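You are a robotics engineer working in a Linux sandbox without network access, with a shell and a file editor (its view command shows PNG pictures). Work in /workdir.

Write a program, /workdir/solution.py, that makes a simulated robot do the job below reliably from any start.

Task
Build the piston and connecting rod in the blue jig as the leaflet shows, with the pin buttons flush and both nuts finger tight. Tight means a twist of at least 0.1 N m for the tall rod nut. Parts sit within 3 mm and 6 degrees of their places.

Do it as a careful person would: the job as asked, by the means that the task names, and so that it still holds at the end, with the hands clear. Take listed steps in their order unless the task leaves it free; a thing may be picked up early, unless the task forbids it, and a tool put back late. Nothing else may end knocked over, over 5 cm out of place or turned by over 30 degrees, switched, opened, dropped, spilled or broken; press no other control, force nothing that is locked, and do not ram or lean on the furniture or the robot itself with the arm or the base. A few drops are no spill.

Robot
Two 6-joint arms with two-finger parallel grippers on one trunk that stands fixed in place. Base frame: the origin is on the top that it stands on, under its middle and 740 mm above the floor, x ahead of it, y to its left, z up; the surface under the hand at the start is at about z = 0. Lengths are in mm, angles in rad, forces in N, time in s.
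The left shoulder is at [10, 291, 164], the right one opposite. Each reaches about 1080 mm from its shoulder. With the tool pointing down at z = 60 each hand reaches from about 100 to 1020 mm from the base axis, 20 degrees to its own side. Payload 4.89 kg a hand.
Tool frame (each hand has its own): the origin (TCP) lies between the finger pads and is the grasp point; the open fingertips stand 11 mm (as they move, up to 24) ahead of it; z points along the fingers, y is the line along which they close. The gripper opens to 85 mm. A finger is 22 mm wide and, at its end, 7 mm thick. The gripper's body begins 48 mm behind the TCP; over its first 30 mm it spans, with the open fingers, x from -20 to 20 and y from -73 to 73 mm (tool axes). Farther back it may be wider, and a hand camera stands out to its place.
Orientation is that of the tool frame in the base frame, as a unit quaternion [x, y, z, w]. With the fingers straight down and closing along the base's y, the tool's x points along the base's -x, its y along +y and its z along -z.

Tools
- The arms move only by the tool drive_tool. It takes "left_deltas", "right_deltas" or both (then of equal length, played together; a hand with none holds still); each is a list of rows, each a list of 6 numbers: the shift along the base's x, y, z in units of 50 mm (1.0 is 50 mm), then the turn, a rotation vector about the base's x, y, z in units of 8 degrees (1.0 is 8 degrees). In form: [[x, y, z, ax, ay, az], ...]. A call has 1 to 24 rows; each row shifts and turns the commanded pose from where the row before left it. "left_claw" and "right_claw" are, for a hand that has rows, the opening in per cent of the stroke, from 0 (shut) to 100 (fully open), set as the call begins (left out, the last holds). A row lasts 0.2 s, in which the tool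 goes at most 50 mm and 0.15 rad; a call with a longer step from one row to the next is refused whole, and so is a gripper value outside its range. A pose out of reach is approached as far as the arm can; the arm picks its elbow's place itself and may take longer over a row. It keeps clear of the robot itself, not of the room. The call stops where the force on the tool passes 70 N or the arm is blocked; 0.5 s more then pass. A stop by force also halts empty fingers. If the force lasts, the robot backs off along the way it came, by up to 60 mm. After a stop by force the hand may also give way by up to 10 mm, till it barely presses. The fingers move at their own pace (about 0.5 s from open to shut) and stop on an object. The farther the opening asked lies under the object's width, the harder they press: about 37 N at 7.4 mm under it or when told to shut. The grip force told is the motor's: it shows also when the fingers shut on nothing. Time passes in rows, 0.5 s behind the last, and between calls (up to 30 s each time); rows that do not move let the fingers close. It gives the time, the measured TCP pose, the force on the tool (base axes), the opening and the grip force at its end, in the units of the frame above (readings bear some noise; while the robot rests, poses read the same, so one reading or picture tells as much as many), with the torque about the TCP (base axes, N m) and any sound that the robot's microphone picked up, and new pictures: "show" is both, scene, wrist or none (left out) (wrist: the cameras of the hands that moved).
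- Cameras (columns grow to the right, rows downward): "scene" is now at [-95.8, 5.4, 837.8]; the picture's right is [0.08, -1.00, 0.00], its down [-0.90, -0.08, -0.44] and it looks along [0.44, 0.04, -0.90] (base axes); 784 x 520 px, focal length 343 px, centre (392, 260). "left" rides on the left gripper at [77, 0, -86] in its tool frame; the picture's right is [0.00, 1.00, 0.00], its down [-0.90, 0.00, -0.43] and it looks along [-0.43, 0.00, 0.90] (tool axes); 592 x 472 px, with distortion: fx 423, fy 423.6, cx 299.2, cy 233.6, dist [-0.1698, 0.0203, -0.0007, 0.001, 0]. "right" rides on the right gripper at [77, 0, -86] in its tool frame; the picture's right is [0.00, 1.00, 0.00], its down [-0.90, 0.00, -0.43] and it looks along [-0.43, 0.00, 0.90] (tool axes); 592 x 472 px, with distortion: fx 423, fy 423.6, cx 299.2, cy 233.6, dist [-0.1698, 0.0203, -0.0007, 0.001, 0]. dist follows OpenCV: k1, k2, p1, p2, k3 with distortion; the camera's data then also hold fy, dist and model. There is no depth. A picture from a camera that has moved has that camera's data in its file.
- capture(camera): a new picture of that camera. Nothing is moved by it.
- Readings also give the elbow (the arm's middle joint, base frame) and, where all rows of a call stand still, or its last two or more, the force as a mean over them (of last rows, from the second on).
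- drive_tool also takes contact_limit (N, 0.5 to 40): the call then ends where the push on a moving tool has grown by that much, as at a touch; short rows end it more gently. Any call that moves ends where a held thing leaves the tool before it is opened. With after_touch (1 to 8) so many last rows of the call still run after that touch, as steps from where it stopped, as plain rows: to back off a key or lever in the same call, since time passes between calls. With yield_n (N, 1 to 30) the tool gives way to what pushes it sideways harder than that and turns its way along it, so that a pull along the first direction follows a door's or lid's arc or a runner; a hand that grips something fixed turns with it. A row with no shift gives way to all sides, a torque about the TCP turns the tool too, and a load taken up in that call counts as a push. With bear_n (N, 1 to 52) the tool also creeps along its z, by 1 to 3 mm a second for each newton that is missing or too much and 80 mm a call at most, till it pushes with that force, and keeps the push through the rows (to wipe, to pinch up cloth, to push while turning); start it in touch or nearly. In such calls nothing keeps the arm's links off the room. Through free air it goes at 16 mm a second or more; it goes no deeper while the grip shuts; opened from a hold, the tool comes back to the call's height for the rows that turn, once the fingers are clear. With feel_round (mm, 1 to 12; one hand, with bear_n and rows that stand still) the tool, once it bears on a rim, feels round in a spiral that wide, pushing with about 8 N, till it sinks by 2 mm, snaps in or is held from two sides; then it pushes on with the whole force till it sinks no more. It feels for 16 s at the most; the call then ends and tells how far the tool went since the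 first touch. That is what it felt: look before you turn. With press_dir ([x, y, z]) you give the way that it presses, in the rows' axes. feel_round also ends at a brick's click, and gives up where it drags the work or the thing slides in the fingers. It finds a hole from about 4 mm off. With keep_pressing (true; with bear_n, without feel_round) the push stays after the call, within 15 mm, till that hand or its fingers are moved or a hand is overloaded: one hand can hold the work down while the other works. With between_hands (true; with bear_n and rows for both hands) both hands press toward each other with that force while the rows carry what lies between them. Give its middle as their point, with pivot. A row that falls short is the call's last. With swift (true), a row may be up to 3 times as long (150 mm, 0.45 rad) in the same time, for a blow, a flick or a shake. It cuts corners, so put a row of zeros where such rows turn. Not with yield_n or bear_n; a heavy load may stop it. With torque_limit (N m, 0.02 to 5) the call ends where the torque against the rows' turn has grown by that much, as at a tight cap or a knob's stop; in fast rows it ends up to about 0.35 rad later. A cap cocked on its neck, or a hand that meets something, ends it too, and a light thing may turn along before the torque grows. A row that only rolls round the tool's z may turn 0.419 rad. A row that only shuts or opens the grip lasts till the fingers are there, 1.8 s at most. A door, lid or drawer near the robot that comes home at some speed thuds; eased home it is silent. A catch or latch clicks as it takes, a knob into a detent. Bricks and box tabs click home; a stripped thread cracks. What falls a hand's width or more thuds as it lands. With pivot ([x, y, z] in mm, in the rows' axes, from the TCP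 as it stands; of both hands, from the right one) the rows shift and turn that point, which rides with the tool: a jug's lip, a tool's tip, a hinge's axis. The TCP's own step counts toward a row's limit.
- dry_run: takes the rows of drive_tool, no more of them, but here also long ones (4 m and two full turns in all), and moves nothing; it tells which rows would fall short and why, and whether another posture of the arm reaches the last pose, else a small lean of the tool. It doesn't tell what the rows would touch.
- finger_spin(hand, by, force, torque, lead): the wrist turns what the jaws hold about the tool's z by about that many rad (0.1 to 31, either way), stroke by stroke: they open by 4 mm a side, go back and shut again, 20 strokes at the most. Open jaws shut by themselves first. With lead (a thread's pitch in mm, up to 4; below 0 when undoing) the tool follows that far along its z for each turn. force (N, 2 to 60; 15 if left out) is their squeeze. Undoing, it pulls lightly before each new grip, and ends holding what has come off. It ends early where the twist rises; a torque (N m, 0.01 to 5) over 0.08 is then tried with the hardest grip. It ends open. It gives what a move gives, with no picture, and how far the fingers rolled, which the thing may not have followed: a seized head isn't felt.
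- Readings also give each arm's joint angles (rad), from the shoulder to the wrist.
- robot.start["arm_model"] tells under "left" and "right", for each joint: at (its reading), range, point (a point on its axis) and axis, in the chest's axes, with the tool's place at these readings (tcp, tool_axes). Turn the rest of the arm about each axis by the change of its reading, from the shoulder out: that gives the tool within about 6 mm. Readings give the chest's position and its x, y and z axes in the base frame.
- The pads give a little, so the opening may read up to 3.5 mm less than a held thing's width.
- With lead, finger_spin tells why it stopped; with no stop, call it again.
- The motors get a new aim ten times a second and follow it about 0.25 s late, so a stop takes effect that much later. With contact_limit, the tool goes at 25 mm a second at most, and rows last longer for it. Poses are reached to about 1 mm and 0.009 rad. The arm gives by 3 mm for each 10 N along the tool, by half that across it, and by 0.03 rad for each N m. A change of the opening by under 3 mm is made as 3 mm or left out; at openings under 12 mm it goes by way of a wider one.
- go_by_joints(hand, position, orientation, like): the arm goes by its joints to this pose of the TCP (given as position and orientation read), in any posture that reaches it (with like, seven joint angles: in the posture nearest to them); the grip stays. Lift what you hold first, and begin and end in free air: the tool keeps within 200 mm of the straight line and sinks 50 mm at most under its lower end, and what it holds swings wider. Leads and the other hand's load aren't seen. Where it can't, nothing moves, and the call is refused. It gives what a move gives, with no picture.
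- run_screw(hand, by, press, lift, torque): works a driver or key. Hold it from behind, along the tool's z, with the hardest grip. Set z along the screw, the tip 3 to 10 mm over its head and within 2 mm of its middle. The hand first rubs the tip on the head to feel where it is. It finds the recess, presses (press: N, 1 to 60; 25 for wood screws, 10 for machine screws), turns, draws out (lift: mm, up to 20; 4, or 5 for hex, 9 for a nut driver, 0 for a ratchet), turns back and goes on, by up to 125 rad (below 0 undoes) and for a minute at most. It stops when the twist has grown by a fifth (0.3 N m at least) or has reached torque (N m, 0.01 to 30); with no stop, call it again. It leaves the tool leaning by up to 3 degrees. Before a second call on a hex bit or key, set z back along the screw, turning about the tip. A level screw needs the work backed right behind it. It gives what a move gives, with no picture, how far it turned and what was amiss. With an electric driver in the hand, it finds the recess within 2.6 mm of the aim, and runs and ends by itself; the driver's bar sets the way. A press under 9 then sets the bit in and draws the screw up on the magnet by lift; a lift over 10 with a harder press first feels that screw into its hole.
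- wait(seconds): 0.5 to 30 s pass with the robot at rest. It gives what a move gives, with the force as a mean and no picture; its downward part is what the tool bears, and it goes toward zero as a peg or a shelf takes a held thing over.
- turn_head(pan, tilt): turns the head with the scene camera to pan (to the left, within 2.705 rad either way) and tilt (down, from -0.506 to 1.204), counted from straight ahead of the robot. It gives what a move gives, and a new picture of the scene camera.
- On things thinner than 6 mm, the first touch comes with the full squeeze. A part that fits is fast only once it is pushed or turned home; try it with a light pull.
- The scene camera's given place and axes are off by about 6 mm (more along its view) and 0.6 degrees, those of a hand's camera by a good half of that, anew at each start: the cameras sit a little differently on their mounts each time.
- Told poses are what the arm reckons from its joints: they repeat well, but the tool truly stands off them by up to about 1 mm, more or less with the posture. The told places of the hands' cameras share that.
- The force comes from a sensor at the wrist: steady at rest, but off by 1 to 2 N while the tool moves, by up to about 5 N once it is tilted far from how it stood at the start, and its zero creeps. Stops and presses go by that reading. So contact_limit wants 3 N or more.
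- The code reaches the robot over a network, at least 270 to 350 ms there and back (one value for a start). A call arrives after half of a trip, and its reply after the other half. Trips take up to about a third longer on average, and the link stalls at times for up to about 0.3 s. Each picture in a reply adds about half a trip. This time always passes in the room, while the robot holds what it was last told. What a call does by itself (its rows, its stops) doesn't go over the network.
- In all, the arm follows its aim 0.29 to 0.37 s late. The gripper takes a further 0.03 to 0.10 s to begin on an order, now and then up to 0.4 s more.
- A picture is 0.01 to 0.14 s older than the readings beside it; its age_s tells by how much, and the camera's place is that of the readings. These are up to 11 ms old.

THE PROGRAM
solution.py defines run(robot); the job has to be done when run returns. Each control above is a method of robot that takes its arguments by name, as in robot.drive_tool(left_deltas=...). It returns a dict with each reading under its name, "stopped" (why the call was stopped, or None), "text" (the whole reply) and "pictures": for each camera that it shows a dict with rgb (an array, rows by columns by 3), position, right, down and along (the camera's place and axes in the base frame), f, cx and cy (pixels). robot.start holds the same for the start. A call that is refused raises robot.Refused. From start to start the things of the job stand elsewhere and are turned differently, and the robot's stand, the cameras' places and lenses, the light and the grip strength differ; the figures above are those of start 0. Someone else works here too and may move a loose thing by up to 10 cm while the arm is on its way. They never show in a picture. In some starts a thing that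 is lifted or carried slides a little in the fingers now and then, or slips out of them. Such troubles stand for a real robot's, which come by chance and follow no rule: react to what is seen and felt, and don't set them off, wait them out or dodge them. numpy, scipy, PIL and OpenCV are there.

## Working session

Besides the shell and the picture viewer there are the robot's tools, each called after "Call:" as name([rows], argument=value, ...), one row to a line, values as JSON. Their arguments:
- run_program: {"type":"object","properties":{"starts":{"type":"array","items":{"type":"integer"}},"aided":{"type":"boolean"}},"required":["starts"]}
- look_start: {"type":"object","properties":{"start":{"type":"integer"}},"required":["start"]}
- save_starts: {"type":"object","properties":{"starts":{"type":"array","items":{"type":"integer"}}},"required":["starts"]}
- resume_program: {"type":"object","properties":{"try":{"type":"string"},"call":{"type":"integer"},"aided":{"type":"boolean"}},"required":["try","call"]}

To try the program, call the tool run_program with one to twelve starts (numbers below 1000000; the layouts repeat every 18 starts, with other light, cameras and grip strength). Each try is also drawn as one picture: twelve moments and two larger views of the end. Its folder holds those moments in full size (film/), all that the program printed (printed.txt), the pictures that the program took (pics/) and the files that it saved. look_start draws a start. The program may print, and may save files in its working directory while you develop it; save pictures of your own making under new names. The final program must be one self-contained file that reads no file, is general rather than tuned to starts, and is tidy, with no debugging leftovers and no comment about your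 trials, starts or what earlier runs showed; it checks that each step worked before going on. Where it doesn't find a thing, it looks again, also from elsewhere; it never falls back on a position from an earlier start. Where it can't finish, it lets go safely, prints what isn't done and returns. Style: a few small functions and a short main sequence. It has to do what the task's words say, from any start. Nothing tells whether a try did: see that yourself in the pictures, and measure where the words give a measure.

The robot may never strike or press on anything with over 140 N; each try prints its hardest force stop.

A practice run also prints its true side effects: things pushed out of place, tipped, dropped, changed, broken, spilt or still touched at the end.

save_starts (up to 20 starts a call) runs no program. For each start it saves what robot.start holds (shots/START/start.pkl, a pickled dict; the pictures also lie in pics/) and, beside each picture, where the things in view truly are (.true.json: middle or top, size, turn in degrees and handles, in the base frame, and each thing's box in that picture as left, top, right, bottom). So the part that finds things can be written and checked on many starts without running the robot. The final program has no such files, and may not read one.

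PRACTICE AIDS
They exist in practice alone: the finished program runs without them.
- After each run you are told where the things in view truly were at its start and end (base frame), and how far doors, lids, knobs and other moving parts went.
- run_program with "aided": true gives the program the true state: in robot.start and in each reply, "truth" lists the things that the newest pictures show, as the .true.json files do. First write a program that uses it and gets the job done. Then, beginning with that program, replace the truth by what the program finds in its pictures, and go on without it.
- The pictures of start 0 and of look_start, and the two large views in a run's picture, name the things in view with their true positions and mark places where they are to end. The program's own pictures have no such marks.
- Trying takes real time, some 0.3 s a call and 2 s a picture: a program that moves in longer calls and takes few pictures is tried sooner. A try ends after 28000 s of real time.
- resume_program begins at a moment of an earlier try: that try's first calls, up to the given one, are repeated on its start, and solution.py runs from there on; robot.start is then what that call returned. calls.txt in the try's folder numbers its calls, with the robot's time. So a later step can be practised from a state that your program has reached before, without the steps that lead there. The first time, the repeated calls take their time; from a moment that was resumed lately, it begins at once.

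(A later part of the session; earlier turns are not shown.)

```bash
cd /workdir; ls; ls src work runs; wc -l src/* work/*.py
```

```text
pics
runs
shots
solution.py
src
start0
work
runs:
002_start0
003_start0
004_start0
005_start0
006_start0
007_start0

src:
10_geometry.py
20_models.py
30_vision.py

work:
bear.pkl
cap.pkl
exp1.py
exp2.py
exp3.py
exp_arm.py
explore1.py
explore2.py
explore3.py
geo.py
jig.pkl
joint.pkl
lib0.py
m.png
m2.png
m_all.py
m_jig.py
m_joint.py
mont.py
nut.pkl
offline.py
pin.pkl
pis.pkl
rod.pkl
scenes0.png
scenes1.png
  129 src/10_geometry.py
  132 src/20_models.py
  128 src/30_vision.py
   37 work/exp1.py
   25 work/exp2.py
   30 work/exp3.py
   61 work/exp_arm.py
   17 work/explore1.py
   45 work/explore2.py
   28 work/explore3.py
  178 work/geo.py
   35 work/lib0.py
   69 work/m_all.py
   21 work/m_jig.py
   43 work/m_joint.py
   20 work/mont.py
   47 work/offline.py
 1045 total
```

```bash
cd /workdir; cat src/10_geometry.py src/20_models.py
```

```text
"""Builds the piston and connecting rod in the blue jig, in the leaflet's order.

Lengths are in mm and angles in degrees; a pose is a 4 x 4 matrix. In the frames of the jig and of
the parts, x runs from tower to tower, y along the white line and z up.
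"""
import itertools

import cv2
import numpy as np
from numpy.linalg import inv, norm
from scipy.spatial import Delaunay
from scipy.spatial.transform import Rotation


# ---------------------------------------------------------------- poses

def frame(position=(0, 0, 0), axes=np.eye(3)):
    pose = np.eye(4)
    pose[:3, :3], pose[:3, 3] = axes, position
    return pose


def shift(x=0, y=0, z=0):
    return frame((x, y, z))


def twist(v):
    """The pose for a shift v[:3] and a rotation vector v[3:]."""
    return frame(v[:3], cv2.Rodrigues(np.radians(np.asarray(v[3:], float)))[0])


def turn(axis, angle):
    return twist(np.eye(6)[3 + "xyz".index(axis)] * angle)


def step_between(a, b):
    """The shift and the rotation vector, along the base's axes, that lead from pose a to pose b."""
    return np.r_[b[:3, 3] - a[:3, 3], np.degrees(Rotation.from_matrix(b[:3, :3] @ a[:3, :3].T).as_rotvec())]


def stepped(pose, step):
    return frame(pose[:3, 3] + step[:3], twist(step)[:3, :3] @ pose[:3, :3])


def apply(pose, points):
    return np.asarray(points, float) @ pose[:3, :3].T + pose[:3, 3]


def unit(v):
    return v / (norm(v, axis=-1, keepdims=True) + 1e-12)


def heading(v):
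    return np.degrees(np.arctan2(v[1], v[0]))


def wrap(angle, period=360):
    return (angle + period / 2) % period - period / 2


# ---------------------------------------------------------------- shapes

class Shape:
    """A solid, as edges (two ends, the normals of the two faces) and as triangles that hide things."""

    def __init__(self, edges=(), sharp=(), triangles=()):
        self.edges = np.asarray(edges, float).reshape(-1, 4, 3)
        self.sharp = np.asarray(sharp, bool)
        self.triangles = np.asarray(triangles, float).reshape(-1, 3, 3)

    def __add__(self, other):
        return Shape(np.r_[self.edges, other.edges], np.r_[self.sharp, other.sharp],
                     np.r_[self.triangles, other.triangles])

    def at(self, pose):
        edges = self.edges @ pose[:3, :3].T
        edges[:, :2] += pose[:3, 3]
        return Shape(edges, self.sharp, apply(pose, self.triangles))

    def twice(self):
        return self + self.at(turn("z", 180))


def loft(rings, ends=True):
    """The skin over closed outlines that run anticlockwise as seen from the last of them."""
    a = np.asarray(rings, float)
    b = np.roll(a, -1, 1)
    side = unit(np.cross(b[1:] - a[:-1], a[1:] - b[:-1]))
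    axis = unit(np.cross(a - a.mean(1, keepdims=True), b - a).sum((0, 1)))
    end = np.broadcast_to(axis, a[:1].shape)
    face = np.r_[-end, side, end]
    edges = np.r_[np.stack([a, b, face[:-1], face[1:]], 2).reshape(-1, 4, 3),
                  np.stack([a[:-1], a[1:], side, np.roll(side, 1, 1)], 2).reshape(-1, 4, 3)]
    triangles = [np.stack([a[:-1], b[:-1], b[1:]], 2), np.stack([a[:-1], b[1:], a[1:]], 2)]
    for ring in (a[0], a[-1]) if ends else ():
        flat = (ring @ np.linalg.svd(axis[None])[2][1:].T).astype(np.float32)
        triangles += [ring[t] for t in Delaunay(flat, qhull_options="QJ").simplices
                      if cv2.pointPolygonTest(flat, flat[t].mean(0).tolist(), False) > 0]
    sharp = (edges[:, 2] * edges[:, 3]).sum(1) < np.cos(np.radians(35))
    return Shape(edges, sharp, np.concatenate([t.reshape(-1, 3, 3) for t in triangles]))


def box(x0, x1, y0, y1, z0, z1):
    return loft([[(x0, y0, z), (x1, y0, z), (x1, y1, z), (x0, y1, z)] for z in (z0, z1)])


def arc(radius, start, end, count):
    return [(radius * np.cos(a), radius * np.sin(a)) for a in np.radians(np.linspace(start, end, count))]


def lathe(profile, sides=24, ends=True):
    """A (radius, z) profile turned about z."""
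    return loft([[(x, y, z) for x, y in arc(r, 0, 360, sides + 1)[:-1]] for r, z in profile], ends)


def slab(outline, y0, y1):
    """An anticlockwise (x, z) outline drawn out along y."""
    return loft([[(x, y, z) for x, z in outline] for y in (y1, y0)])


def stroke(points, normals):
    """A line on a face: a painted mark or a hole's rim."""
    points = np.asarray(points, float)
    normals = np.broadcast_to(normals, points.shape)[:-1]
    return Shape(np.stack([points[:-1], points[1:], normals, normals], 1), np.ones(len(normals)))


def rim(radius, z, facing=1):
    return stroke([(x, y, z) for x, y in arc(radius, 0, 360, 21)], (0, 0, facing))


# ---------------------------------------------------------------- the things of the job

ALONG_Y = turn("x", -90)
PISTON_RADIUS, PIN_HALF, STUD_X, STUD_TOP, CAP_SEAT = 28.0, 21.2, 28.6, 33.2, 19.8
JIG_FLOOR, PIN_LEVEL, SPLIT_LEVEL = 36.0, 62.9, 151.0


def jig_shape():
    cheek = [(10.5, 131), (16.9, 131), (16.9, 142.8), (12.5, 142.8), (10.5, 138.2)]
    half = (slab([(35.6, 10), (50, 10), (50, 131), (31.1, 131), (31.1, 120.1), (35.6, 120.1)], -16.9, 16.9)
            + slab([(37.6, 131), (50, 131), (50, 142.8), (39.7, 142.8), (37.6, 138.2)], -10.5, 10.5)
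            + slab(cheek, 31.1, 50).at(turn("z", -90)) + slab(cheek, -50, -31.1).at(turn("z", 90)))
    for side in (-1, 1):
        half += lathe([(5.8, 10), (5.8, 13.8)], 6).at(shift(55.4, side * 51.3))
        half += stroke([(side * 1.2, 35.2, 10.05), (side * 1.2, 61, 10.05)], (0, 0, 1))
    return (half.twice() + box(-65.6, 65.6, -61.8, 61.8, 0, 10) + box(-35.1, 35.1, -35.1, 35.1, 10, JIG_FLOOR)
            + lathe([(33.9, JIG_FLOOR), (33.9, 41.9), (30, 41.9), (30, JIG_FLOOR)], 40, False))


def piston_shape():
    x, z = np.array(arc(8.2, 0, 360, 25)).T
    y = np.sqrt(PISTON_RADIUS ** 2 - x * x)
    boss = lathe([(7.5, 10.6), (12, 10.6), (12, 24.6)], 20, False).at(shift(z=26.9) @ ALONG_Y)
    bore = stroke(np.c_[x, y + 0.05, z + 26.9], unit(np.c_[x, y, 0 * x]))
    wall = lathe([(PISTON_RADIUS, 0), (PISTON_RADIUS, 48), (24.6, 48), (24.6, 8)], 40, False)
    return wall + (boss + bore).twice() + Shape(triangles=lathe([(27, 0), (27, 8)], 12).triangles)


def rod_shape():
    big_end = slab([(-37, 0), (-37, -19.8)] + arc(24.5, 234, 306, 7) + [(37, -19.8), (37, 0)]
                   + arc(19.2, 360, 180, 15), -10, 10)
    shank = slab([(-11.8, -22), (-7, -79), (7, -79), (11.8, -22)], -5.5, 5.5)
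    eye = lathe([(8, -9.2), (12.1, -9.2), (12.1, 9.2), (8, 9.2)], 20, False).at(shift(z=-88) @ ALONG_Y)
    stud = lathe([(3.85, 0), (3.85, STUD_TOP - 1.5), (2.75, STUD_TOP)], 14).at(shift(STUD_X))
    return big_end + shank + eye + stud.twice()


def pin_shape():
    profile = [(4.2, -PIN_HALF), (6.4, -PIN_HALF), (7.05, 1.4 - PIN_HALF)]
    return lathe(profile + [(r, -z) for r, z in profile[::-1]], 24, False).at(ALONG_Y) + Shape(
        triangles=lathe([(6, 2 - PIN_HALF), (6, PIN_HALF - 2)], 8).at(ALONG_Y).triangles)


def shell_shape():
    def band(inner, outer, y0, y1):
        return slab(arc(outer, 180, 360, 15) + arc(inner, 360, 180, 15), y0, y1)
    return band(16.9, 19, -11.1, 11.1) + band(16.9, 23.5, 11.1, 12.6).twice()


def cap_shape():
    half = [(36.7, 0), (36.7, CAP_SEAT)] + arc(24.8, 53, 69, 3) + [(8.9, 34.8)]
    holes = (rim(4.4, CAP_SEAT + 0.05) + rim(4.4, -0.05, -1)).at(shift(STUD_X)).twice()
    return slab(half + [(-x, z) for x, z in half[::-1]] + arc(19, 180, 0, 15), -9.8, 9.8) + holes


def nut_shape():
    hexagon = lathe([(7.55, 2), (7.55, 15.4)], 6)
    return lathe([(8.3, 0), (8.3, 1.5), (6.5, 2.3)], 20) + hexagon + rim(4.1, 15.45) + rim(4.1, -0.05, -1)


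def rack_shape():
    post = (box(27.3, 47.9, -19.7, 19.7, 9.8, 95) + box(38, 47.9, -19.7, 19.7, 95, 102)
            + box(27.3, 38, 11.7, 19.7, 95, 102) + box(27.3, 38, -19.7, -11.7, 95, 102))
    return box(-52, 52, -34, 34, 0, 9.8) + post.twice()


def vee_block(x, y, half, top, mouth, thick):
    outline = [(-half, 12), (half, 12), (half, top), (mouth, top), (0, top - mouth), (-mouth, top), (-half, top)]
    return slab(outline, -thick / 2, thick / 2).at(shift(x, y))


def button_post(x, y):
    return box(x - 9, x + 9, y - 6, y + 6, 12, 47)


SHAPES = {
    "jig": jig_shape(),
    "rack": rack_shape(),
    "pin board": box(-55, 55, -48, 48, 0, 12) + vee_block(28, 0, 17, 37.4, 9, 12) + button_post(-30, 12.2),
    "bearing board": (box(-85, 85, -95, 95, 0, 12) + vee_block(45, 55, 26.8, 39.3, 18.7, 14)
                      + vee_block(45, -5, 29, 38.7, 21, 14) + button_post(-55, 72.4)),
    "leaflet": slab([(-96, 0), (96, 0), (60, 265), (56, 265)], -210, 210),
    "piston": piston_shape(),
    "rod": rod_shape(),
    "pin": pin_shape(),
    "button": lathe([(7, 0), (7, 5), (4, 5), (4, 17)], 20).at(ALONG_Y),
    "shell": shell_shape(),
    "gauge": lathe([(16.7, -12.6), (16.7, 12.6)], 32).at(ALONG_Y),
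    "cap": cap_shape(),
    "nut": nut_shape(),
}

# Where the holders keep their parts.
KEPT = {
    "rod": ("rack", shift(z=114.5)),
    "pin": ("pin board", shift(28, 0, 38.3)),
    "first button": ("pin board", shift(-30, 0.2, 37.6) @ turn("x", 4)),
    "second button": ("bearing board", shift(-55, 60.4, 37.6) @ turn("x", 4)),
    "lower shell": ("bearing board", shift(45, -5, 44.3)),
    "gauge": ("bearing board", shift(45, 55, 44.3)),
    "upper shell": ("bearing board", shift(45, -60, 12) @ turn("y", 180)),
}


def kind_of(name):
    return name if name in SHAPES else name.split()[-1]


def shape_of(name):
    return SHAPES[kind_of(name)]


# ---------------------------------------------------------------- the gripper

DOWN = turn("y", 180)
CAMERA = frame((77, 0, -86), np.array([[0, 1, 0], [-0.9019, 0, -0.432], [-0.432, 0, 0.9019]]).T)


def tip_reach(opening):
    """How far the fingertips stand ahead of the TCP."""
    return np.sqrt(57.5 ** 2 - (opening / 2 - 5.5) ** 2) - 33


def finger_shape(opening):
    """The pads with their backs and links, in the tool's frame."""
    y, tip = opening / 2, tip_reach(opening)
    return (box(-11, 11, y, y + 7.5, tip - 37.5, tip) + box(-8, 8, y + 7.5, y + 14, tip - 37.5, tip - 5)
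            + box(-19, 19, y + 2, y + 34, tip - 60, tip - 36)
            + loft([[(x, b + d, z) for x, d in ((-20, 0), (20, 0), (20, 24), (-20, 24))]
                    for b, z in ((3, -80), (y + 1, tip - 40))])).twice()
```

```bash
cd /workdir; cat src/30_vision.py work/exp_arm.py work/exp3.py
```

```text
# ---------------------------------------------------------------- pictures

class View:
    """A picture with its camera; `blind` holds triangles of what stands before the scene."""

    def __init__(self, picture):
        u, _, vt = np.linalg.svd(np.array([picture["right"], picture["down"], picture["along"]]).T)
        self.pose = self.told = frame(picture["position"], u @ vt)
        self.focus = np.array([picture["f"], picture.get("fy", picture["f"])])
        self.centre = np.array([picture["cx"], picture["cy"]]) - 0.5
        self.lens = np.array(picture.get("dist", np.zeros(5)), float)
        self.image = cv2.GaussianBlur(np.asarray(picture["rgb"], np.float32), (0, 0), 0.7)
        self.blind = np.zeros((0, 3, 3))

    @property
    def eye(self):
        return self.pose[:3, 3]

    def project(self, points):
        q = (points - self.eye) @ self.pose[:3, :3]
        x = q[..., :2] / np.maximum(q[..., 2:], 1.0)
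        r2 = np.minimum((x * x).sum(-1, keepdims=True), 2.0)
        k1, k2, skew = self.lens[0], self.lens[1], self.lens[[3, 2]]
        return (x * (1 + k1 * r2 + k2 * r2 * r2 + 2 * (x @ skew)[..., None]) + r2 * skew) * self.focus + self.centre

    def on_level(self, pixels, z):
        """The points at height z that these pixels look at."""
        flat = (np.asarray(pixels, float).reshape(-1, 1, 2) - self.centre) / self.focus
        flat = cv2.undistortPointsIter(flat, np.eye(3), self.lens, None, None, (3, 20, 1e-8))[:, 0]
        rays = np.c_[flat, np.ones(len(flat))] @ self.pose[:3, :3].T
        return self.eye + rays * (z - self.eye[2]) / np.minimum(rays[:, 2:], -0.05)

    def frames(self, points, margin=3):
        pixels = self.project(points)
        inside = (pixels > margin) & (pixels < np.array(self.image.shape[1::-1]) - 1 - margin)
        return inside.all(-1) & ((points - self.eye) @ self.pose[:3, 2] > 20)

    def sample(self, pixels):
        pixels = pixels.astype(np.float32)
        return cv2.remap(self.image, pixels[..., 0], pixels[..., 1], cv2.INTER_LINEAR,
                         borderMode=cv2.BORDER_REPLICATE)


def hidden(eye, points, triangles):
    """Which of the points lie behind one of the triangles."""
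    a, b, c = (triangles - eye).astype(np.float32).transpose(1, 0, 2)
    rays = (points - eye - 0.6 * unit(points - eye)).astype(np.float32)
    volume = (np.cross(a, b) * c).sum(1)
    solid = abs(volume) > 1e-2
    u, v, w = (rays @ (np.cross(p, q)[solid] / volume[solid, None]).T for p, q in ((a, b), (b, c), (c, a)))
    return ((np.minimum(np.minimum(u, v), w) > 0) & (u + v + w > 1)).any(1)


def outline(view, solid, cover=Shape(), gap=3.0):
    """Points on the edges of a solid that the view shows, `gap` pixels apart, and their directions."""
    a, b, n1, n2 = solid.edges.transpose(1, 0, 2)
    front1, front2 = ((view.eye - a) * n1).sum(1) > 0, ((view.eye - a) * n2).sum(1) > 0
    shown = np.where(solid.sharp, front1 | front2, front1 != front2)
    a, b = a[shown], b[shown]
    length = np.clip(norm(view.project(a) - view.project(b), axis=1), 1e-6, 700)
    ends = np.r_[0, np.cumsum(length)]
    marks = np.arange(gap / 2, ends[-1], gap)
    edge = np.searchsorted(ends, marks) - 1
    points = a[edge] + (b - a)[edge] * ((marks - ends[edge]) / length[edge])[:, None]
    keep = view.frames(points)
    keep[keep] = ~hidden(view.eye, points[keep], np.r_[solid.triangles, cover.triangles, view.blind])
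    return points[keep], unit(b - a)[edge[keep]]


def across(view, points, directions):
    """The pixels of points on edges, and the edges' normals in the picture."""
    pixels = view.project(points)
    return pixels, unit(view.project(points + 0.2 * directions) - pixels)[:, ::-1] * (1, -1)


def edge_offsets(view, pixels, normals, reach):
    """How far along each normal the likeliest edge in the picture lies, and how clear it is (0 to 1)."""
    span = np.arange(-reach - 1.5, reach + 1.51, 0.5)
    line = pixels[:, None] + normals[:, None] * span[:, None]
    profile = sum(view.sample(line + normals[:, None, ::-1] * (k, -k)) for k in (-1.5, 0, 1.5)) / 3
    slope = norm(profile[:, 2:] - profile[:, :-2], axis=2)
    low, mid, high, span = slope[:, :-2], slope[:, 1:-1], slope[:, 2:], span[2:-2]
    merit = (mid >= low) * (mid > high) * np.sqrt(mid) * np.exp(-0.5 * (span / (0.6 * reach)) ** 2)
    best = np.arange(len(pixels)), merit.argmax(1)
    low, mid, high = low[best], mid[best], high[best]
    offsets = span[best[1]] + np.clip(0.25 * (low - high) / np.minimum(low + high - 2 * mid, -1e-6), -0.5, 0.5)
    return offsets, np.clip((mid - 2) / 8, 0, 1) * (merit[best] > 0)


def edge_equations(view, solid, cover, pivot, reach):
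    """For a twist about `pivot`: how it moves the solid's edges in the picture, how far they should go, weights."""
    points, directions = outline(view, solid, cover)
    if len(points) < 3:
        return np.zeros((0, 6)), np.zeros(0), np.zeros(0)
    pixels, normals = across(view, points, directions)
    local = apply(inv(pivot), points)
    slopes = [((view.project(apply(pivot @ twist(0.01 * e), local)) - pixels) * normals).sum(1) / 0.01
              for e in np.eye(6)]
    return (np.array(slopes).T,) + edge_offsets(view, pixels, normals, reach)


def solve_robustly(slopes, offsets, weights, reach, spread, so_far):
    """The step that best closes the offsets, heeding outliers little and the total's expected spread."""
    stiffness = 1 / np.maximum(spread, 1e-4) ** 2
    step = np.zeros(len(spread))
    for _ in range(6):
        w = 0.3 * weights / (1 + ((offsets - slopes @ step) / (0.3 * reach)) ** 2) ** 2
        step = np.linalg.solve(slopes.T @ (slopes * w[:, None]) + np.diag(stiffness),
                               slopes.T @ (w * offsets) - stiffness * so_far)
    return step


def fit(shape, pose, views, spread, cover=Shape(), reaches=(5, 4, 3, 2, 2), pivot=np.eye(4)):
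    """Moves a shape onto the edges in the views; `spread` is how far each twist about `pivot` may go.

    Gives the pose and the share of the shape's edges that the views bear out."""
    total = np.zeros(6)
    for reach in reaches:
        solid = shape.at(pose)
        rows = [edge_equations(view, solid, cover, pose @ pivot, reach) for view in views]
        slopes, offsets, weights = (np.concatenate(part) for part in zip(*rows))
        if len(offsets) < 10:
            return pose, 0.0
        step = solve_robustly(slopes, offsets, weights, reach, np.array(spread, float), total)
        pose, total = pose @ pivot @ twist(step) @ inv(pivot), total + step
    return pose, float(np.mean(weights * (abs(offsets - slopes @ step) < 1.0)))

CAL={'left':[-1.43,-2.49,3.24,.1,.12,-.17],'right':[-2.33,2.28,-7.32,.11,.21,-.17]}
def grip(yaw, tilt, point, w, edge=0):
    R = turn('z', yaw) @ turn('y', -tilt) @ DOWN
    return shift(*point) @ R @ shift(edge, 0, -tip_reach(w))
class Arm:
    def __init__(s, robot, side):
        s.robot, s.side, s.r = robot, side, robot.start
        s.aim = s.pose
    @property
    def pose(s): return frame(s.r[s.side+'_position'], Rotation.from_quat(s.r[s.side+'_orientation']).as_matrix())
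    @property
    def force(s): return np.array(s.r[s.side+'_force'])
    @property
    def width(s): return s.r[s.side+'_width']
    def drive(s, rows, claw=None, **kw):
        if claw is not None: kw[s.side+'_claw'] = float(np.clip(claw/85*100, 0, 100))
        s.r = s.robot.drive_tool(**{s.side+'_deltas': [list(r/[50,50,50,8,8,8]) for r in rows]}, **kw)
        for r in rows: s.aim = stepped(s.aim, r)
        if s.r['stopped']: s.aim = s.pose
        elif 'contact_limit' not in kw and 'bear_n' not in kw:
            d = step_between(s.aim, s.pose); s.aim = stepped(s.aim, d*(1 if norm(d[:3])>1.5 else 0.5))
        return s.r['stopped']
    def go(s, *poses, pace=45, claw=None, tag=None, **kw):
        rows=[]; a=s.aim
        for b in poses:
            d = step_between(a, b); n = int(max(1, np.ceil(norm(d[:3])/pace), np.ceil(norm(d[3:])/8))); rows += [d/n]*n; a=b
        for i in range(0, len(rows), 24):
            st = s.drive(rows[i:i+24], claw, **kw)
            if st: break
        if tag or st: s.say(tag, poses[-1])
        return st
    def say(s, tag, ref=None):
        extra={k:v for k,v in s.r.items() if not k.startswith(('left_','right_','chest','head','text','truth','pictures','left joints','right joints')) and v is not None and not k.startswith('stopped in')}; extra={k:str(v)[:60] for k,v in extra.items()}
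        print(tag, 'off', np.round(step_between(ref, s.pose),1) if ref is not None else s.pose[:3,3], 'F', s.force, 'T', s.r[s.side+'_ft_torque'], 'w', s.width, s.r[s.side+'_grip_force'], extra)
    def settle(s, pose):
        for k in range(2):
            d = step_between(s.pose, pose)
            if norm(d[:3]) < 0.6 and norm(d[3:]) < 0.5: break
            s.go(pose)
    def jaws(s, w): s.drive([np.zeros(6)], w)
    def over(s, pose, z=240, claw=None):
        up = lambda p: frame((p[0,3], p[1,3], max(p[2,3], z)), p[:3,:3])
        a, b = up(s.aim), up(pose)
        ya, yb = (wrap(heading(-p[:3,0]), 360) for p in (a, b))
        mid = frame((a[:3,3]+b[:3,3])/2, (turn('z', (ya+yb)/2) @ DOWN)[:3,:3])
        s.go(a, mid, b, pose, claw=claw) if abs(ya-yb) > 90 else s.go(a, b, pose, claw=claw)
    def look(s):
        r = s.robot.capture(camera=s.side); v = View(r['pictures'][s.side]); v.pose = v.told @ twist(CAL[s.side])
        v.tool = v.told @ inv(CAMERA); v.blind = finger_shape(s.width).at(v.tool).triangles
        s.truth = r.get('truth')
        return v
def truth(arm, *names):
    for t in arm.truth or []:
        if any(n in t['name'] for n in names): print('   TRUE', t['name'], t['centre'], t['yaw'], t['tilt'], t['foot_top_z'])
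def show(tag, T, q=None): print('  ', tag, np.round(T[:3,3],2), np.round(Rotation.from_matrix(T[:3,:3]).as_euler('xyz', degrees=True),2), q)
def cam_at(target, dist, yaw, pitch):
    R = turn('z', yaw) @ turn('y', 25.6-pitch) @ DOWN
    return shift(*target) @ R @ frame(axes=CAMERA[:3,:3]) @ shift(z=-dist) @ inv(CAMERA)
JIG=shift(271.65,-20.3); RACK=shift(301.56,165.08)@turn('z',12.8); PINB=shift(287.4,321.6)@turn('z',-145.6); BEAR=shift(322.3,-215.5)@turn('z',.43)
FLAT=(2,2,1,0,0,2)
built=SHAPES['piston'].at(shift(z=36))+SHAPES['rod'].at(shift(z=151))
def run(robot):
    L, R = Arm(robot,'left'), Arm(robot,'right')
    L.go(shift(z=200)@L.aim, shift(450,400,400)@DOWN, shift(450,700,450)@turn('z',30)@DOWN)
    j2=shift(271.6,-19.7,0.2)
    g=grip(90,15,(0,5.3,-2.5),14,11)
    for name,board,B,side in (('first button','pin board',PINB,180),('second button','bearing board',BEAR,0)):
        P=B@KEPT[name][1]@turn('x',-4)
        R.over(shift(z=35)@P@g, claw=30); v=R.look()
        B2,q=fit(SHAPES[board]+SHAPES['button'].at(KEPT[name][1]),B,[v],FLAT); show('board',B2,q); P=B2@KEPT[name][1]
        Q,q=fit(SHAPES['button'],P,[v],(.3,1,.3,0,0,0),SHAPES[board].at(B2)); show('button on board',inv(B2)@Q,q); P=P@turn('x',-4)
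        R.go(P@g, pace=20); R.settle(P@g); R.jaws(0); R.say('gripped',P@g); R.look()
        R.go(P@shift(y=-18)@g, pace=3, contact_limit=15, tag='out'); R.go(shift(z=30)@R.aim); v=R.look(); truth(R,'button')
        Q,q=fit(SHAPES['button'],v.tool@inv(g),[v],(.5,2,2,5,0,1)); show('in hand',inv(v.tool@inv(g))@Q,q)
        S=j2@turn('z',side)@shift(z=PIN_LEVEL)
        R.over(S@shift(y=-55)@g); R.settle(S@shift(y=-55)@g); v=R.look()
        j3,q=fit(SHAPES['jig']+built,j2,[v],FLAT,SHAPES['button'].at(v.tool@inv(g))); show('jig',j3,q)
        S=j3@turn('z',side)@shift(z=PIN_LEVEL)
        R.go(S@shift(y=-48)@g); R.settle(S@shift(y=-48)@g); R.say('before',S@g); R.look()
        for y in (-42,-36,-32,-30):
            st=R.go(S@shift(y=y)@g, pace=1.5, contact_limit=10); R.say('in',S@g)
            if st: break
        R.look(); truth(R,'piston','button','gudgeon')
        R.jaws(26); R.go(S@shift(y=-48)@g); R.look(); truth(R,'gudgeon','button')
        push=grip(90,15,(0,0,-2),0,11)
        R.go(S@shift(y=-42)@push, claw=0); R.jaws(0)
        for y in (-30,-28,-26,-24):
            st=R.go(S@shift(y=y)@push, pace=1.5, contact_limit=12); R.say('push',S@push)
            if st: break
        R.go(S@shift(y=-50)@push, claw=30); R.look(); truth(R,'piston','button','gudgeon')
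```

Call:
resume_program(try="007_start0", call=72, aided=true)

```text
start 0: the program ran to its end; ended at 233 s after 67 calls; force stops 0; side effects: none; picture: runs/008_start0/film.png
truly, at the start (base frame, mm): new piston middle [457.0, 57.0, 24.0], turned 179.0 degrees; connecting rod middle [302.0, 165.0, 80.0], turned -77.0 degrees; gudgeon pin middle [264.0, 305.0, 38.0], turned -56.0 degrees; pin button middle [316.0, 332.0, 38.0], turned 124.0 degrees; bearing shell middle [368.0, -220.0, 32.0], turned -89.0 degrees; crankpin gauge middle [367.0, -160.0, 44.0], turned -89.0 degrees; bearing shell middle [368.0, -275.0, 24.0], turned -89.0 degrees; rod cap middle [179.0, -273.0, 18.0], turned -70.0 degrees; tall rod nut middle [254.0, -370.0, 8.0], turned 149.0 degrees; tall rod nut middle [442.0, -282.0, 8.0], turned 23.0 degrees; leaflet middle [642.0, 20.0, 133.0], turned -90.0 degrees; rod rack middle [302.0, 165.0, 51.0], turned -77.0 degrees; bearing board middle [323.0, -216.0, 24.0], turned -89.0 degrees
truly, at the end (base frame, mm): new piston middle [272.0, -19.0, 60.0], turned -90.0 degrees; connecting rod middle [272.0, -20.0, 117.0], turned -90.0 degrees; gudgeon pin middle [272.0, -11.0, 63.0], turned 90.0 degrees; pin button middle [272.0, -37.0, 63.0], turned -41.0 degrees; crankpin gauge middle [367.0, -160.0, 44.0], turned -89.0 degrees; bearing shell middle [368.0, -275.0, 24.0], turned -89.0 degrees; rod cap middle [179.0, -273.0, 18.0], turned -70.0 degrees; tall rod nut middle [254.0, -370.0, 8.0], turned 149.0 degrees; bearing board middle [323.0, -216.0, 24.0], turned -89.0 degrees; rod rack middle [302.0, 165.0, 51.0], turned -77.0 degrees; leaflet middle [642.0, 20.0, 133.0], turned -90.0 degrees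; pin board middle [287.0, 321.0, 24.0], turned -56.0 degrees
0.7 28.1 -0.4  0.2 -0.1 -0.4] F [0.2 1.3 0.2] T [-0.16, -0.02, 0.02] w 0.0 30.3 {'t': '181.4'}
push off [ 0.4 25.9 -0.5  0.2 -0.1 -0.4] F [0.1 1.5 0.4] T [-0.19, -0.01, 0.01] w 0.0 29.4 {'t': '182.8'}
push off [-0.6 24.  -0.7  0.2 -0.1 -0.4] F [0.3 1.7 0.2] T [-0.22, 0.0, -0.02] w 0.0 29.7 {'t': '184.2'}
   TRUE new piston [272.0, -21.0, 60.0] -92.0 0 [36.0, 84.0]
   TRUE gudgeon pin [272.0, -15.0, 63.0] 88.0 0 [56.0, 70.0]
   board [ 322.74 -215.65    0.54] [-0.   -0.    0.45] 0.6726921200752258
   button on board [-55.06  60.32  37.59] [ 4. -0.  0.] 0.9026764631271362
gripped off [-0.2  0.2 -0.4  0.1 -0.  -0.1] F [-0.1 -0.6  0. ] T [0.11, -0.03, 0.04] w 13.9 37.4 {'t': '197.5'}
out off [ 0.3  0.1 -0.   0.1 -0.  -0.1] F [-0.1  0.   0. ] T [0.0, -0.01, 0.02] w 13.9 36.8 {'t': '200.4'}
   TRUE pin button [267.0, -166.0, 68.0] 133.0 92 [61.0, 76.0]
   in hand [ 0.12  0.12 -1.26] [-0.9  0.  -0.1] 0.681966245174408
   jig [271.93 -20.21   1.13] [ 0.   -0.   -0.03] 0.5383244156837463
before off [ -0.4 -48.    0.3  -0.3   0.1   0.1] F [ 0.2 -0.4  0.1] T [0.06, 0.0, 0.05] w 13.9 36.8 {'t': '210.7'}
in off [ -0.2 -41.3  -0.3   0.2   0.1   0.2] F [ 0.3 -0.9 -0.3] T [0.15, 0.0, 0.04] w 13.9 36.8 {'t': '213.2'}
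in off [ -0.5 -36.   -0.3   0.2   0.1   0. ] F [ 0.5 -0.8 -0.3] T [0.14, 0.04, 0.03] w 13.9 36.5 {'t': '215.0'}
in off [ -0.7 -31.9  -0.4   0.2   0.1   0.2] F [ 0.2 -1.3 -0.2] T [0.15, 0.02, 0.04] w 13.9 36.9 {'t': '216.5'}
in off [ -0.5 -30.   -0.2   0.1  -0.    0. ] F [ 0.  -3.6 -0.1] T [0.14, -0.06, -0.01] w 13.9 37.0 {'t': '217.9'}
   TRUE new piston [272.0, -19.0, 60.0] -91.0 0 [36.0, 84.0]
   TRUE gudgeon pin [273.0, -14.0, 63.0] 89.0 2 [55.0, 70.0]
   TRUE pin button [271.0, -43.0, 64.0] 133.0 92 [56.0, 71.0]
   TRUE gudgeon pin [272.0, -14.0, 63.0] 90.0 2 [56.0, 70.0]
   TRUE pin button [271.0, -43.0, 61.0] -7.0 90 [54.0, 69.0]
push off [ -0.3 -30.9   0.    0.1  -0.    0. ] F [ 0.2 -1.  -0.6] T [0.16, 0.01, 0.05] w 0.0 29.4 {'t': '227.0'}
push off [ -0.3 -28.7   0.2   0.1  -0.    0. ] F [ 0.5 -1.9 -0.3] T [0.2, 0.02, 0.05] w 0.0 26.8 {'t': '228.4'}
push off [  0.2 -26.9   0.3   0.1  -0.    0. ] F [ 0.2 -1.1 -0.5] T [0.19, 0.03, 0.02] w 0.0 29.6 {'t': '229.7'}
push off [ -0.  -24.9   0.    0.1  -0.    0. ] F [-0.3 -0.8 -0.6] T [0.16, -0.06, 0.01] w 0.0 26.6 {'t': '231.1'}
   TRUE new piston [272.0, -19.0, 60.0] -90.0 0 [36.0, 84.0]
   TRUE gudgeon pin [272.0, -11.0, 63.0] 90.0 7 [55.0, 71.0]
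   TRUE pin button [272.0, -37.0, 63.0] -41.0 88 [55.0, 70.0]
```

```bash
cd /workdir; cat runs/008_start0/printed.txt | cut -c1-220; ls runs/008_start0/pics/*.png; cat work/mont.py
```

```text
   board [ 2.8707e+02  3.2137e+02 -3.0000e-02] [  -0.    -0.  -145.9] 0.21799710392951965
   button on board [-30.    0.2  37.6] [4. 0. 0.] 0.0
gripped off [  17.7 -140.6  197.1    1.8    2.3    9.7] F [0.2 0.3 0.1] T [-0.04, 0.01, 0.03] w 0.0 28.3 {'t': '134.4'}
out off [  27.8 -155.5  197.1    1.8    2.3    9.7] F [0.  0.2 0. ] T [-0.02, -0.03, 0.04] w 0.0 27.8 {'t': '156.0'}
   in hand [0. 0. 0.] [-0.  0. -0.] 0.0
   jig [270.9  -17.31   0.75] [-0.  0. -0.] 0.5584051609039307
before off [-0.2 47.6 -0.2  0.2  0.   0.1] F [0.7 1.2 0.1] T [-0.15, 0.08, 0.01] w 0.0 27.9 {'t': '164.0'}
in off [ 0.2 42.2 -0.3  0.2  0.   0.1] F [0.7 1.5 0.3] T [-0.21, 0.05, -0.01] w 0.0 27.7 {'t': '166.2'}
in off [-0.2 36.1  0.7  0.2  0.   0.1] F [0.2 1.9 0.2] T [-0.25, 0.03, 0.0] w 0.0 28.0 {'t': '168.0'}
in off [ 0.1 32.5  0.3  0.2  0.   0.1] F [0.2 1.4 0.3] T [-0.18, 0.01, 0.0] w 0.0 28.3 {'t': '169.6'}
in off [ 0.3 30.2  0.1  0.2  0.   0.1] F [ 0.4  1.9 -0.1] T [-0.26, 0.03, 0.0] w 0.0 28.3 {'t': '170.9'}
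   TRUE new piston [272.0, -21.0, 60.0] -92.0 0 [36.0, 84.0]
   TRUE gudgeon pin [272.0, -15.0, 63.0] 88.0 0 [56.0, 70.0]
   TRUE gudgeon pin [272.0, -15.0, 63.0] 88.0 0 [56.0, 70.0]
push off [ 0.3 30.1 -0.2  0.2 -0.1 -0.4] F [-0.1  1.5  0.2] T [-0.18, -0.05, 0.02] w 0.0 29.6 {'t': '180.1'}
push off [ 0.7 28.1 -0.4  0.2 -0.1 -0.4] F [0.2 1.3 0.2] T [-0.16, -0.02, 0.02] w 0.0 30.3 {'t': '181.4'}
push off [ 0.4 25.9 -0.5  0.2 -0.1 -0.4] F [0.1 1.5 0.4] T [-0.19, -0.01, 0.01] w 0.0 29.4 {'t': '182.8'}
push off [-0.6 24.  -0.7  0.2 -0.1 -0.4] F [0.3 1.7 0.2] T [-0.22, 0.0, -0.02] w 0.0 29.7 {'t': '184.2'}
   TRUE new piston [272.0, -21.0, 60.0] -92.0 0 [36.0, 84.0]
   TRUE gudgeon pin [272.0, -15.0, 63.0] 88.0 0 [56.0, 70.0]
   board [ 322.74 -215.65    0.54] [-0.   -0.    0.45] 0.6726921200752258
   button on board [-55.06  60.32  37.59] [ 4. -0.  0.] 0.9026764631271362
gripped off [-0.2  0.2 -0.4  0.1 -0.  -0.1] F [-0.1 -0.6  0. ] T [0.11, -0.03, 0.04] w 13.9 37.4 {'t': '197.5'}
out off [ 0.3  0.1 -0.   0.1 -0.  -0.1] F [-0.1  0.   0. ] T [0.0, -0.01, 0.02] w 13.9 36.8 {'t': '200.4'}
   TRUE pin button [267.0, -166.0, 68.0] 133.0 92 [61.0, 76.0]
   in hand [ 0.12  0.12 -1.26] [-0.9  0.  -0.1] 0.681966245174408
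   jig [271.93 -20.21   1.13] [ 0.   -0.   -0.03] 0.5383244156837463
before off [ -0.4 -48.    0.3  -0.3   0.1   0.1] F [ 0.2 -0.4  0.1] T [0.06, 0.0, 0.05] w 13.9 36.8 {'t': '210.7'}
in off [ -0.2 -41.3  -0.3   0.2   0.1   0.2] F [ 0.3 -0.9 -0.3] T [0.15, 0.0, 0.04] w 13.9 36.8 {'t': '213.2'}
in off [ -0.5 -36.   -0.3   0.2   0.1   0. ] F [ 0.5 -0.8 -0.3] T [0.14, 0.04, 0.03] w 13.9 36.5 {'t': '215.0'}
in off [ -0.7 -31.9  -0.4   0.2   0.1   0.2] F [ 0.2 -1.3 -0.2] T [0.15, 0.02, 0.04] w 13.9 36.9 {'t': '216.5'}
in off [ -0.5 -30.   -0.2   0.1  -0.    0. ] F [ 0.  -3.6 -0.1] T [0.14, -0.06, -0.01] w 13.9 37.0 {'t': '217.9'}
   TRUE new piston [272.0, -19.0, 60.0] -91.0 0 [36.0, 84.0]
   TRUE gudgeon pin [273.0, -14.0, 63.0] 89.0 2 [55.0, 70.0]
   TRUE pin button [271.0, -43.0, 64.0] 133.0 92 [56.0, 71.0]
   TRUE gudgeon pin [272.0, -14.0, 63.0] 90.0 2 [56.0, 70.0]
   TRUE pin button [271.0, -43.0, 61.0] -7.0 90 [54.0, 69.0]
push off [ -0.3 -30.9   0.    0.1  -0.    0. ] F [ 0.2 -1.  -0.6] T [0.16, 0.01, 0.05] w 0.0 29.4 {'t': '227.0'}
push off [ -0.3 -28.7   0.2   0.1  -0.    0. ] F [ 0.5 -1.9 -0.3] T [0.2, 0.02, 0.05] w 0.0 26.8 {'t': '228.4'}
push off [  0.2 -26.9   0.3   0.1  -0.    0. ] F [ 0.2 -1.1 -0.5] T [0.19, 0.03, 0.02] w 0.0 29.6 {'t': '229.7'}
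push off [ -0.  -24.9   0.    0.1  -0.    0. ] F [-0.3 -0.8 -0.6] T [0.16, -0.06, 0.01] w 0.0 26.6 {'t': '231.1'}
   TRUE new piston [272.0, -19.0, 60.0] -90.0 0 [36.0, 84.0]
   TRUE gudgeon pin [272.0, -11.0, 63.0] 90.0 7 [55.0, 71.0]
   TRUE pin button [272.0, -37.0, 63.0] -41.0 88 [55.0, 70.0]
runs/008_start0/pics/092_left.png
runs/008_start0/pics/096_right.png
runs/008_start0/pics/102_right.png
runs/008_start0/pics/110_right.png
runs/008_start0/pics/114_right.png
runs/008_start0/pics/116_right.png
runs/008_start0/pics/122_right.png
runs/008_start0/pics/125_right.png
runs/008_start0/pics/134_right.png
runs/008_start0/pics/138_right.png
runs/008_start0/pics/141_right.png
runs/008_start0/pics/144_right.png
runs/008_start0/pics/149_right.png
runs/008_start0/pics/152_right.png
runs/008_start0/pics/158_right.png
runs/008_start0/pics/161_right.png
runs/008_start0/pics/170_right.png
import sys
from PIL import Image, ImageDraw
def mont(files, out, cols=3, rot=True, scale=1.0, crop=None):
    ims=[]
    for f in files:
        im=Image.open(f).convert('RGB')
        if crop: im=im.crop(crop)
        if rot and 'scene' not in f and 'film' not in f: im=im.rotate(180)
        if scale!=1: im=im.resize((int(im.width*scale),int(im.height*scale)),Image.LANCZOS)
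        ImageDraw.Draw(im).text((2,2),f.split('/')[-1],fill=(255,255,0))
        ims.append(im)
    w=max(i.width for i in ims); h=max(i.height for i in ims)
    rows=(len(ims)+cols-1)//cols
    W=Image.new('RGB',(w*cols,h*rows))
    for k,im in enumerate(ims): W.paste(im,((k%cols)*w,(k//cols)*h))
    W.save(out)
if __name__=='__main__':
    import argparse
    a=argparse.ArgumentParser(); a.add_argument('out'); a.add_argument('files',nargs='+'); a.add_argument('-c',type=int,default=3); a.add_argument('-s',type=float,default=1); a.add_argument('-n',action='store_true'); a.add_argument('--crop')
    a=a.parse_args(); mont(a.files,a.out,a.c,not a.n,a.s,tuple(map(int,a.crop.split(','))) if a.crop else None)
```

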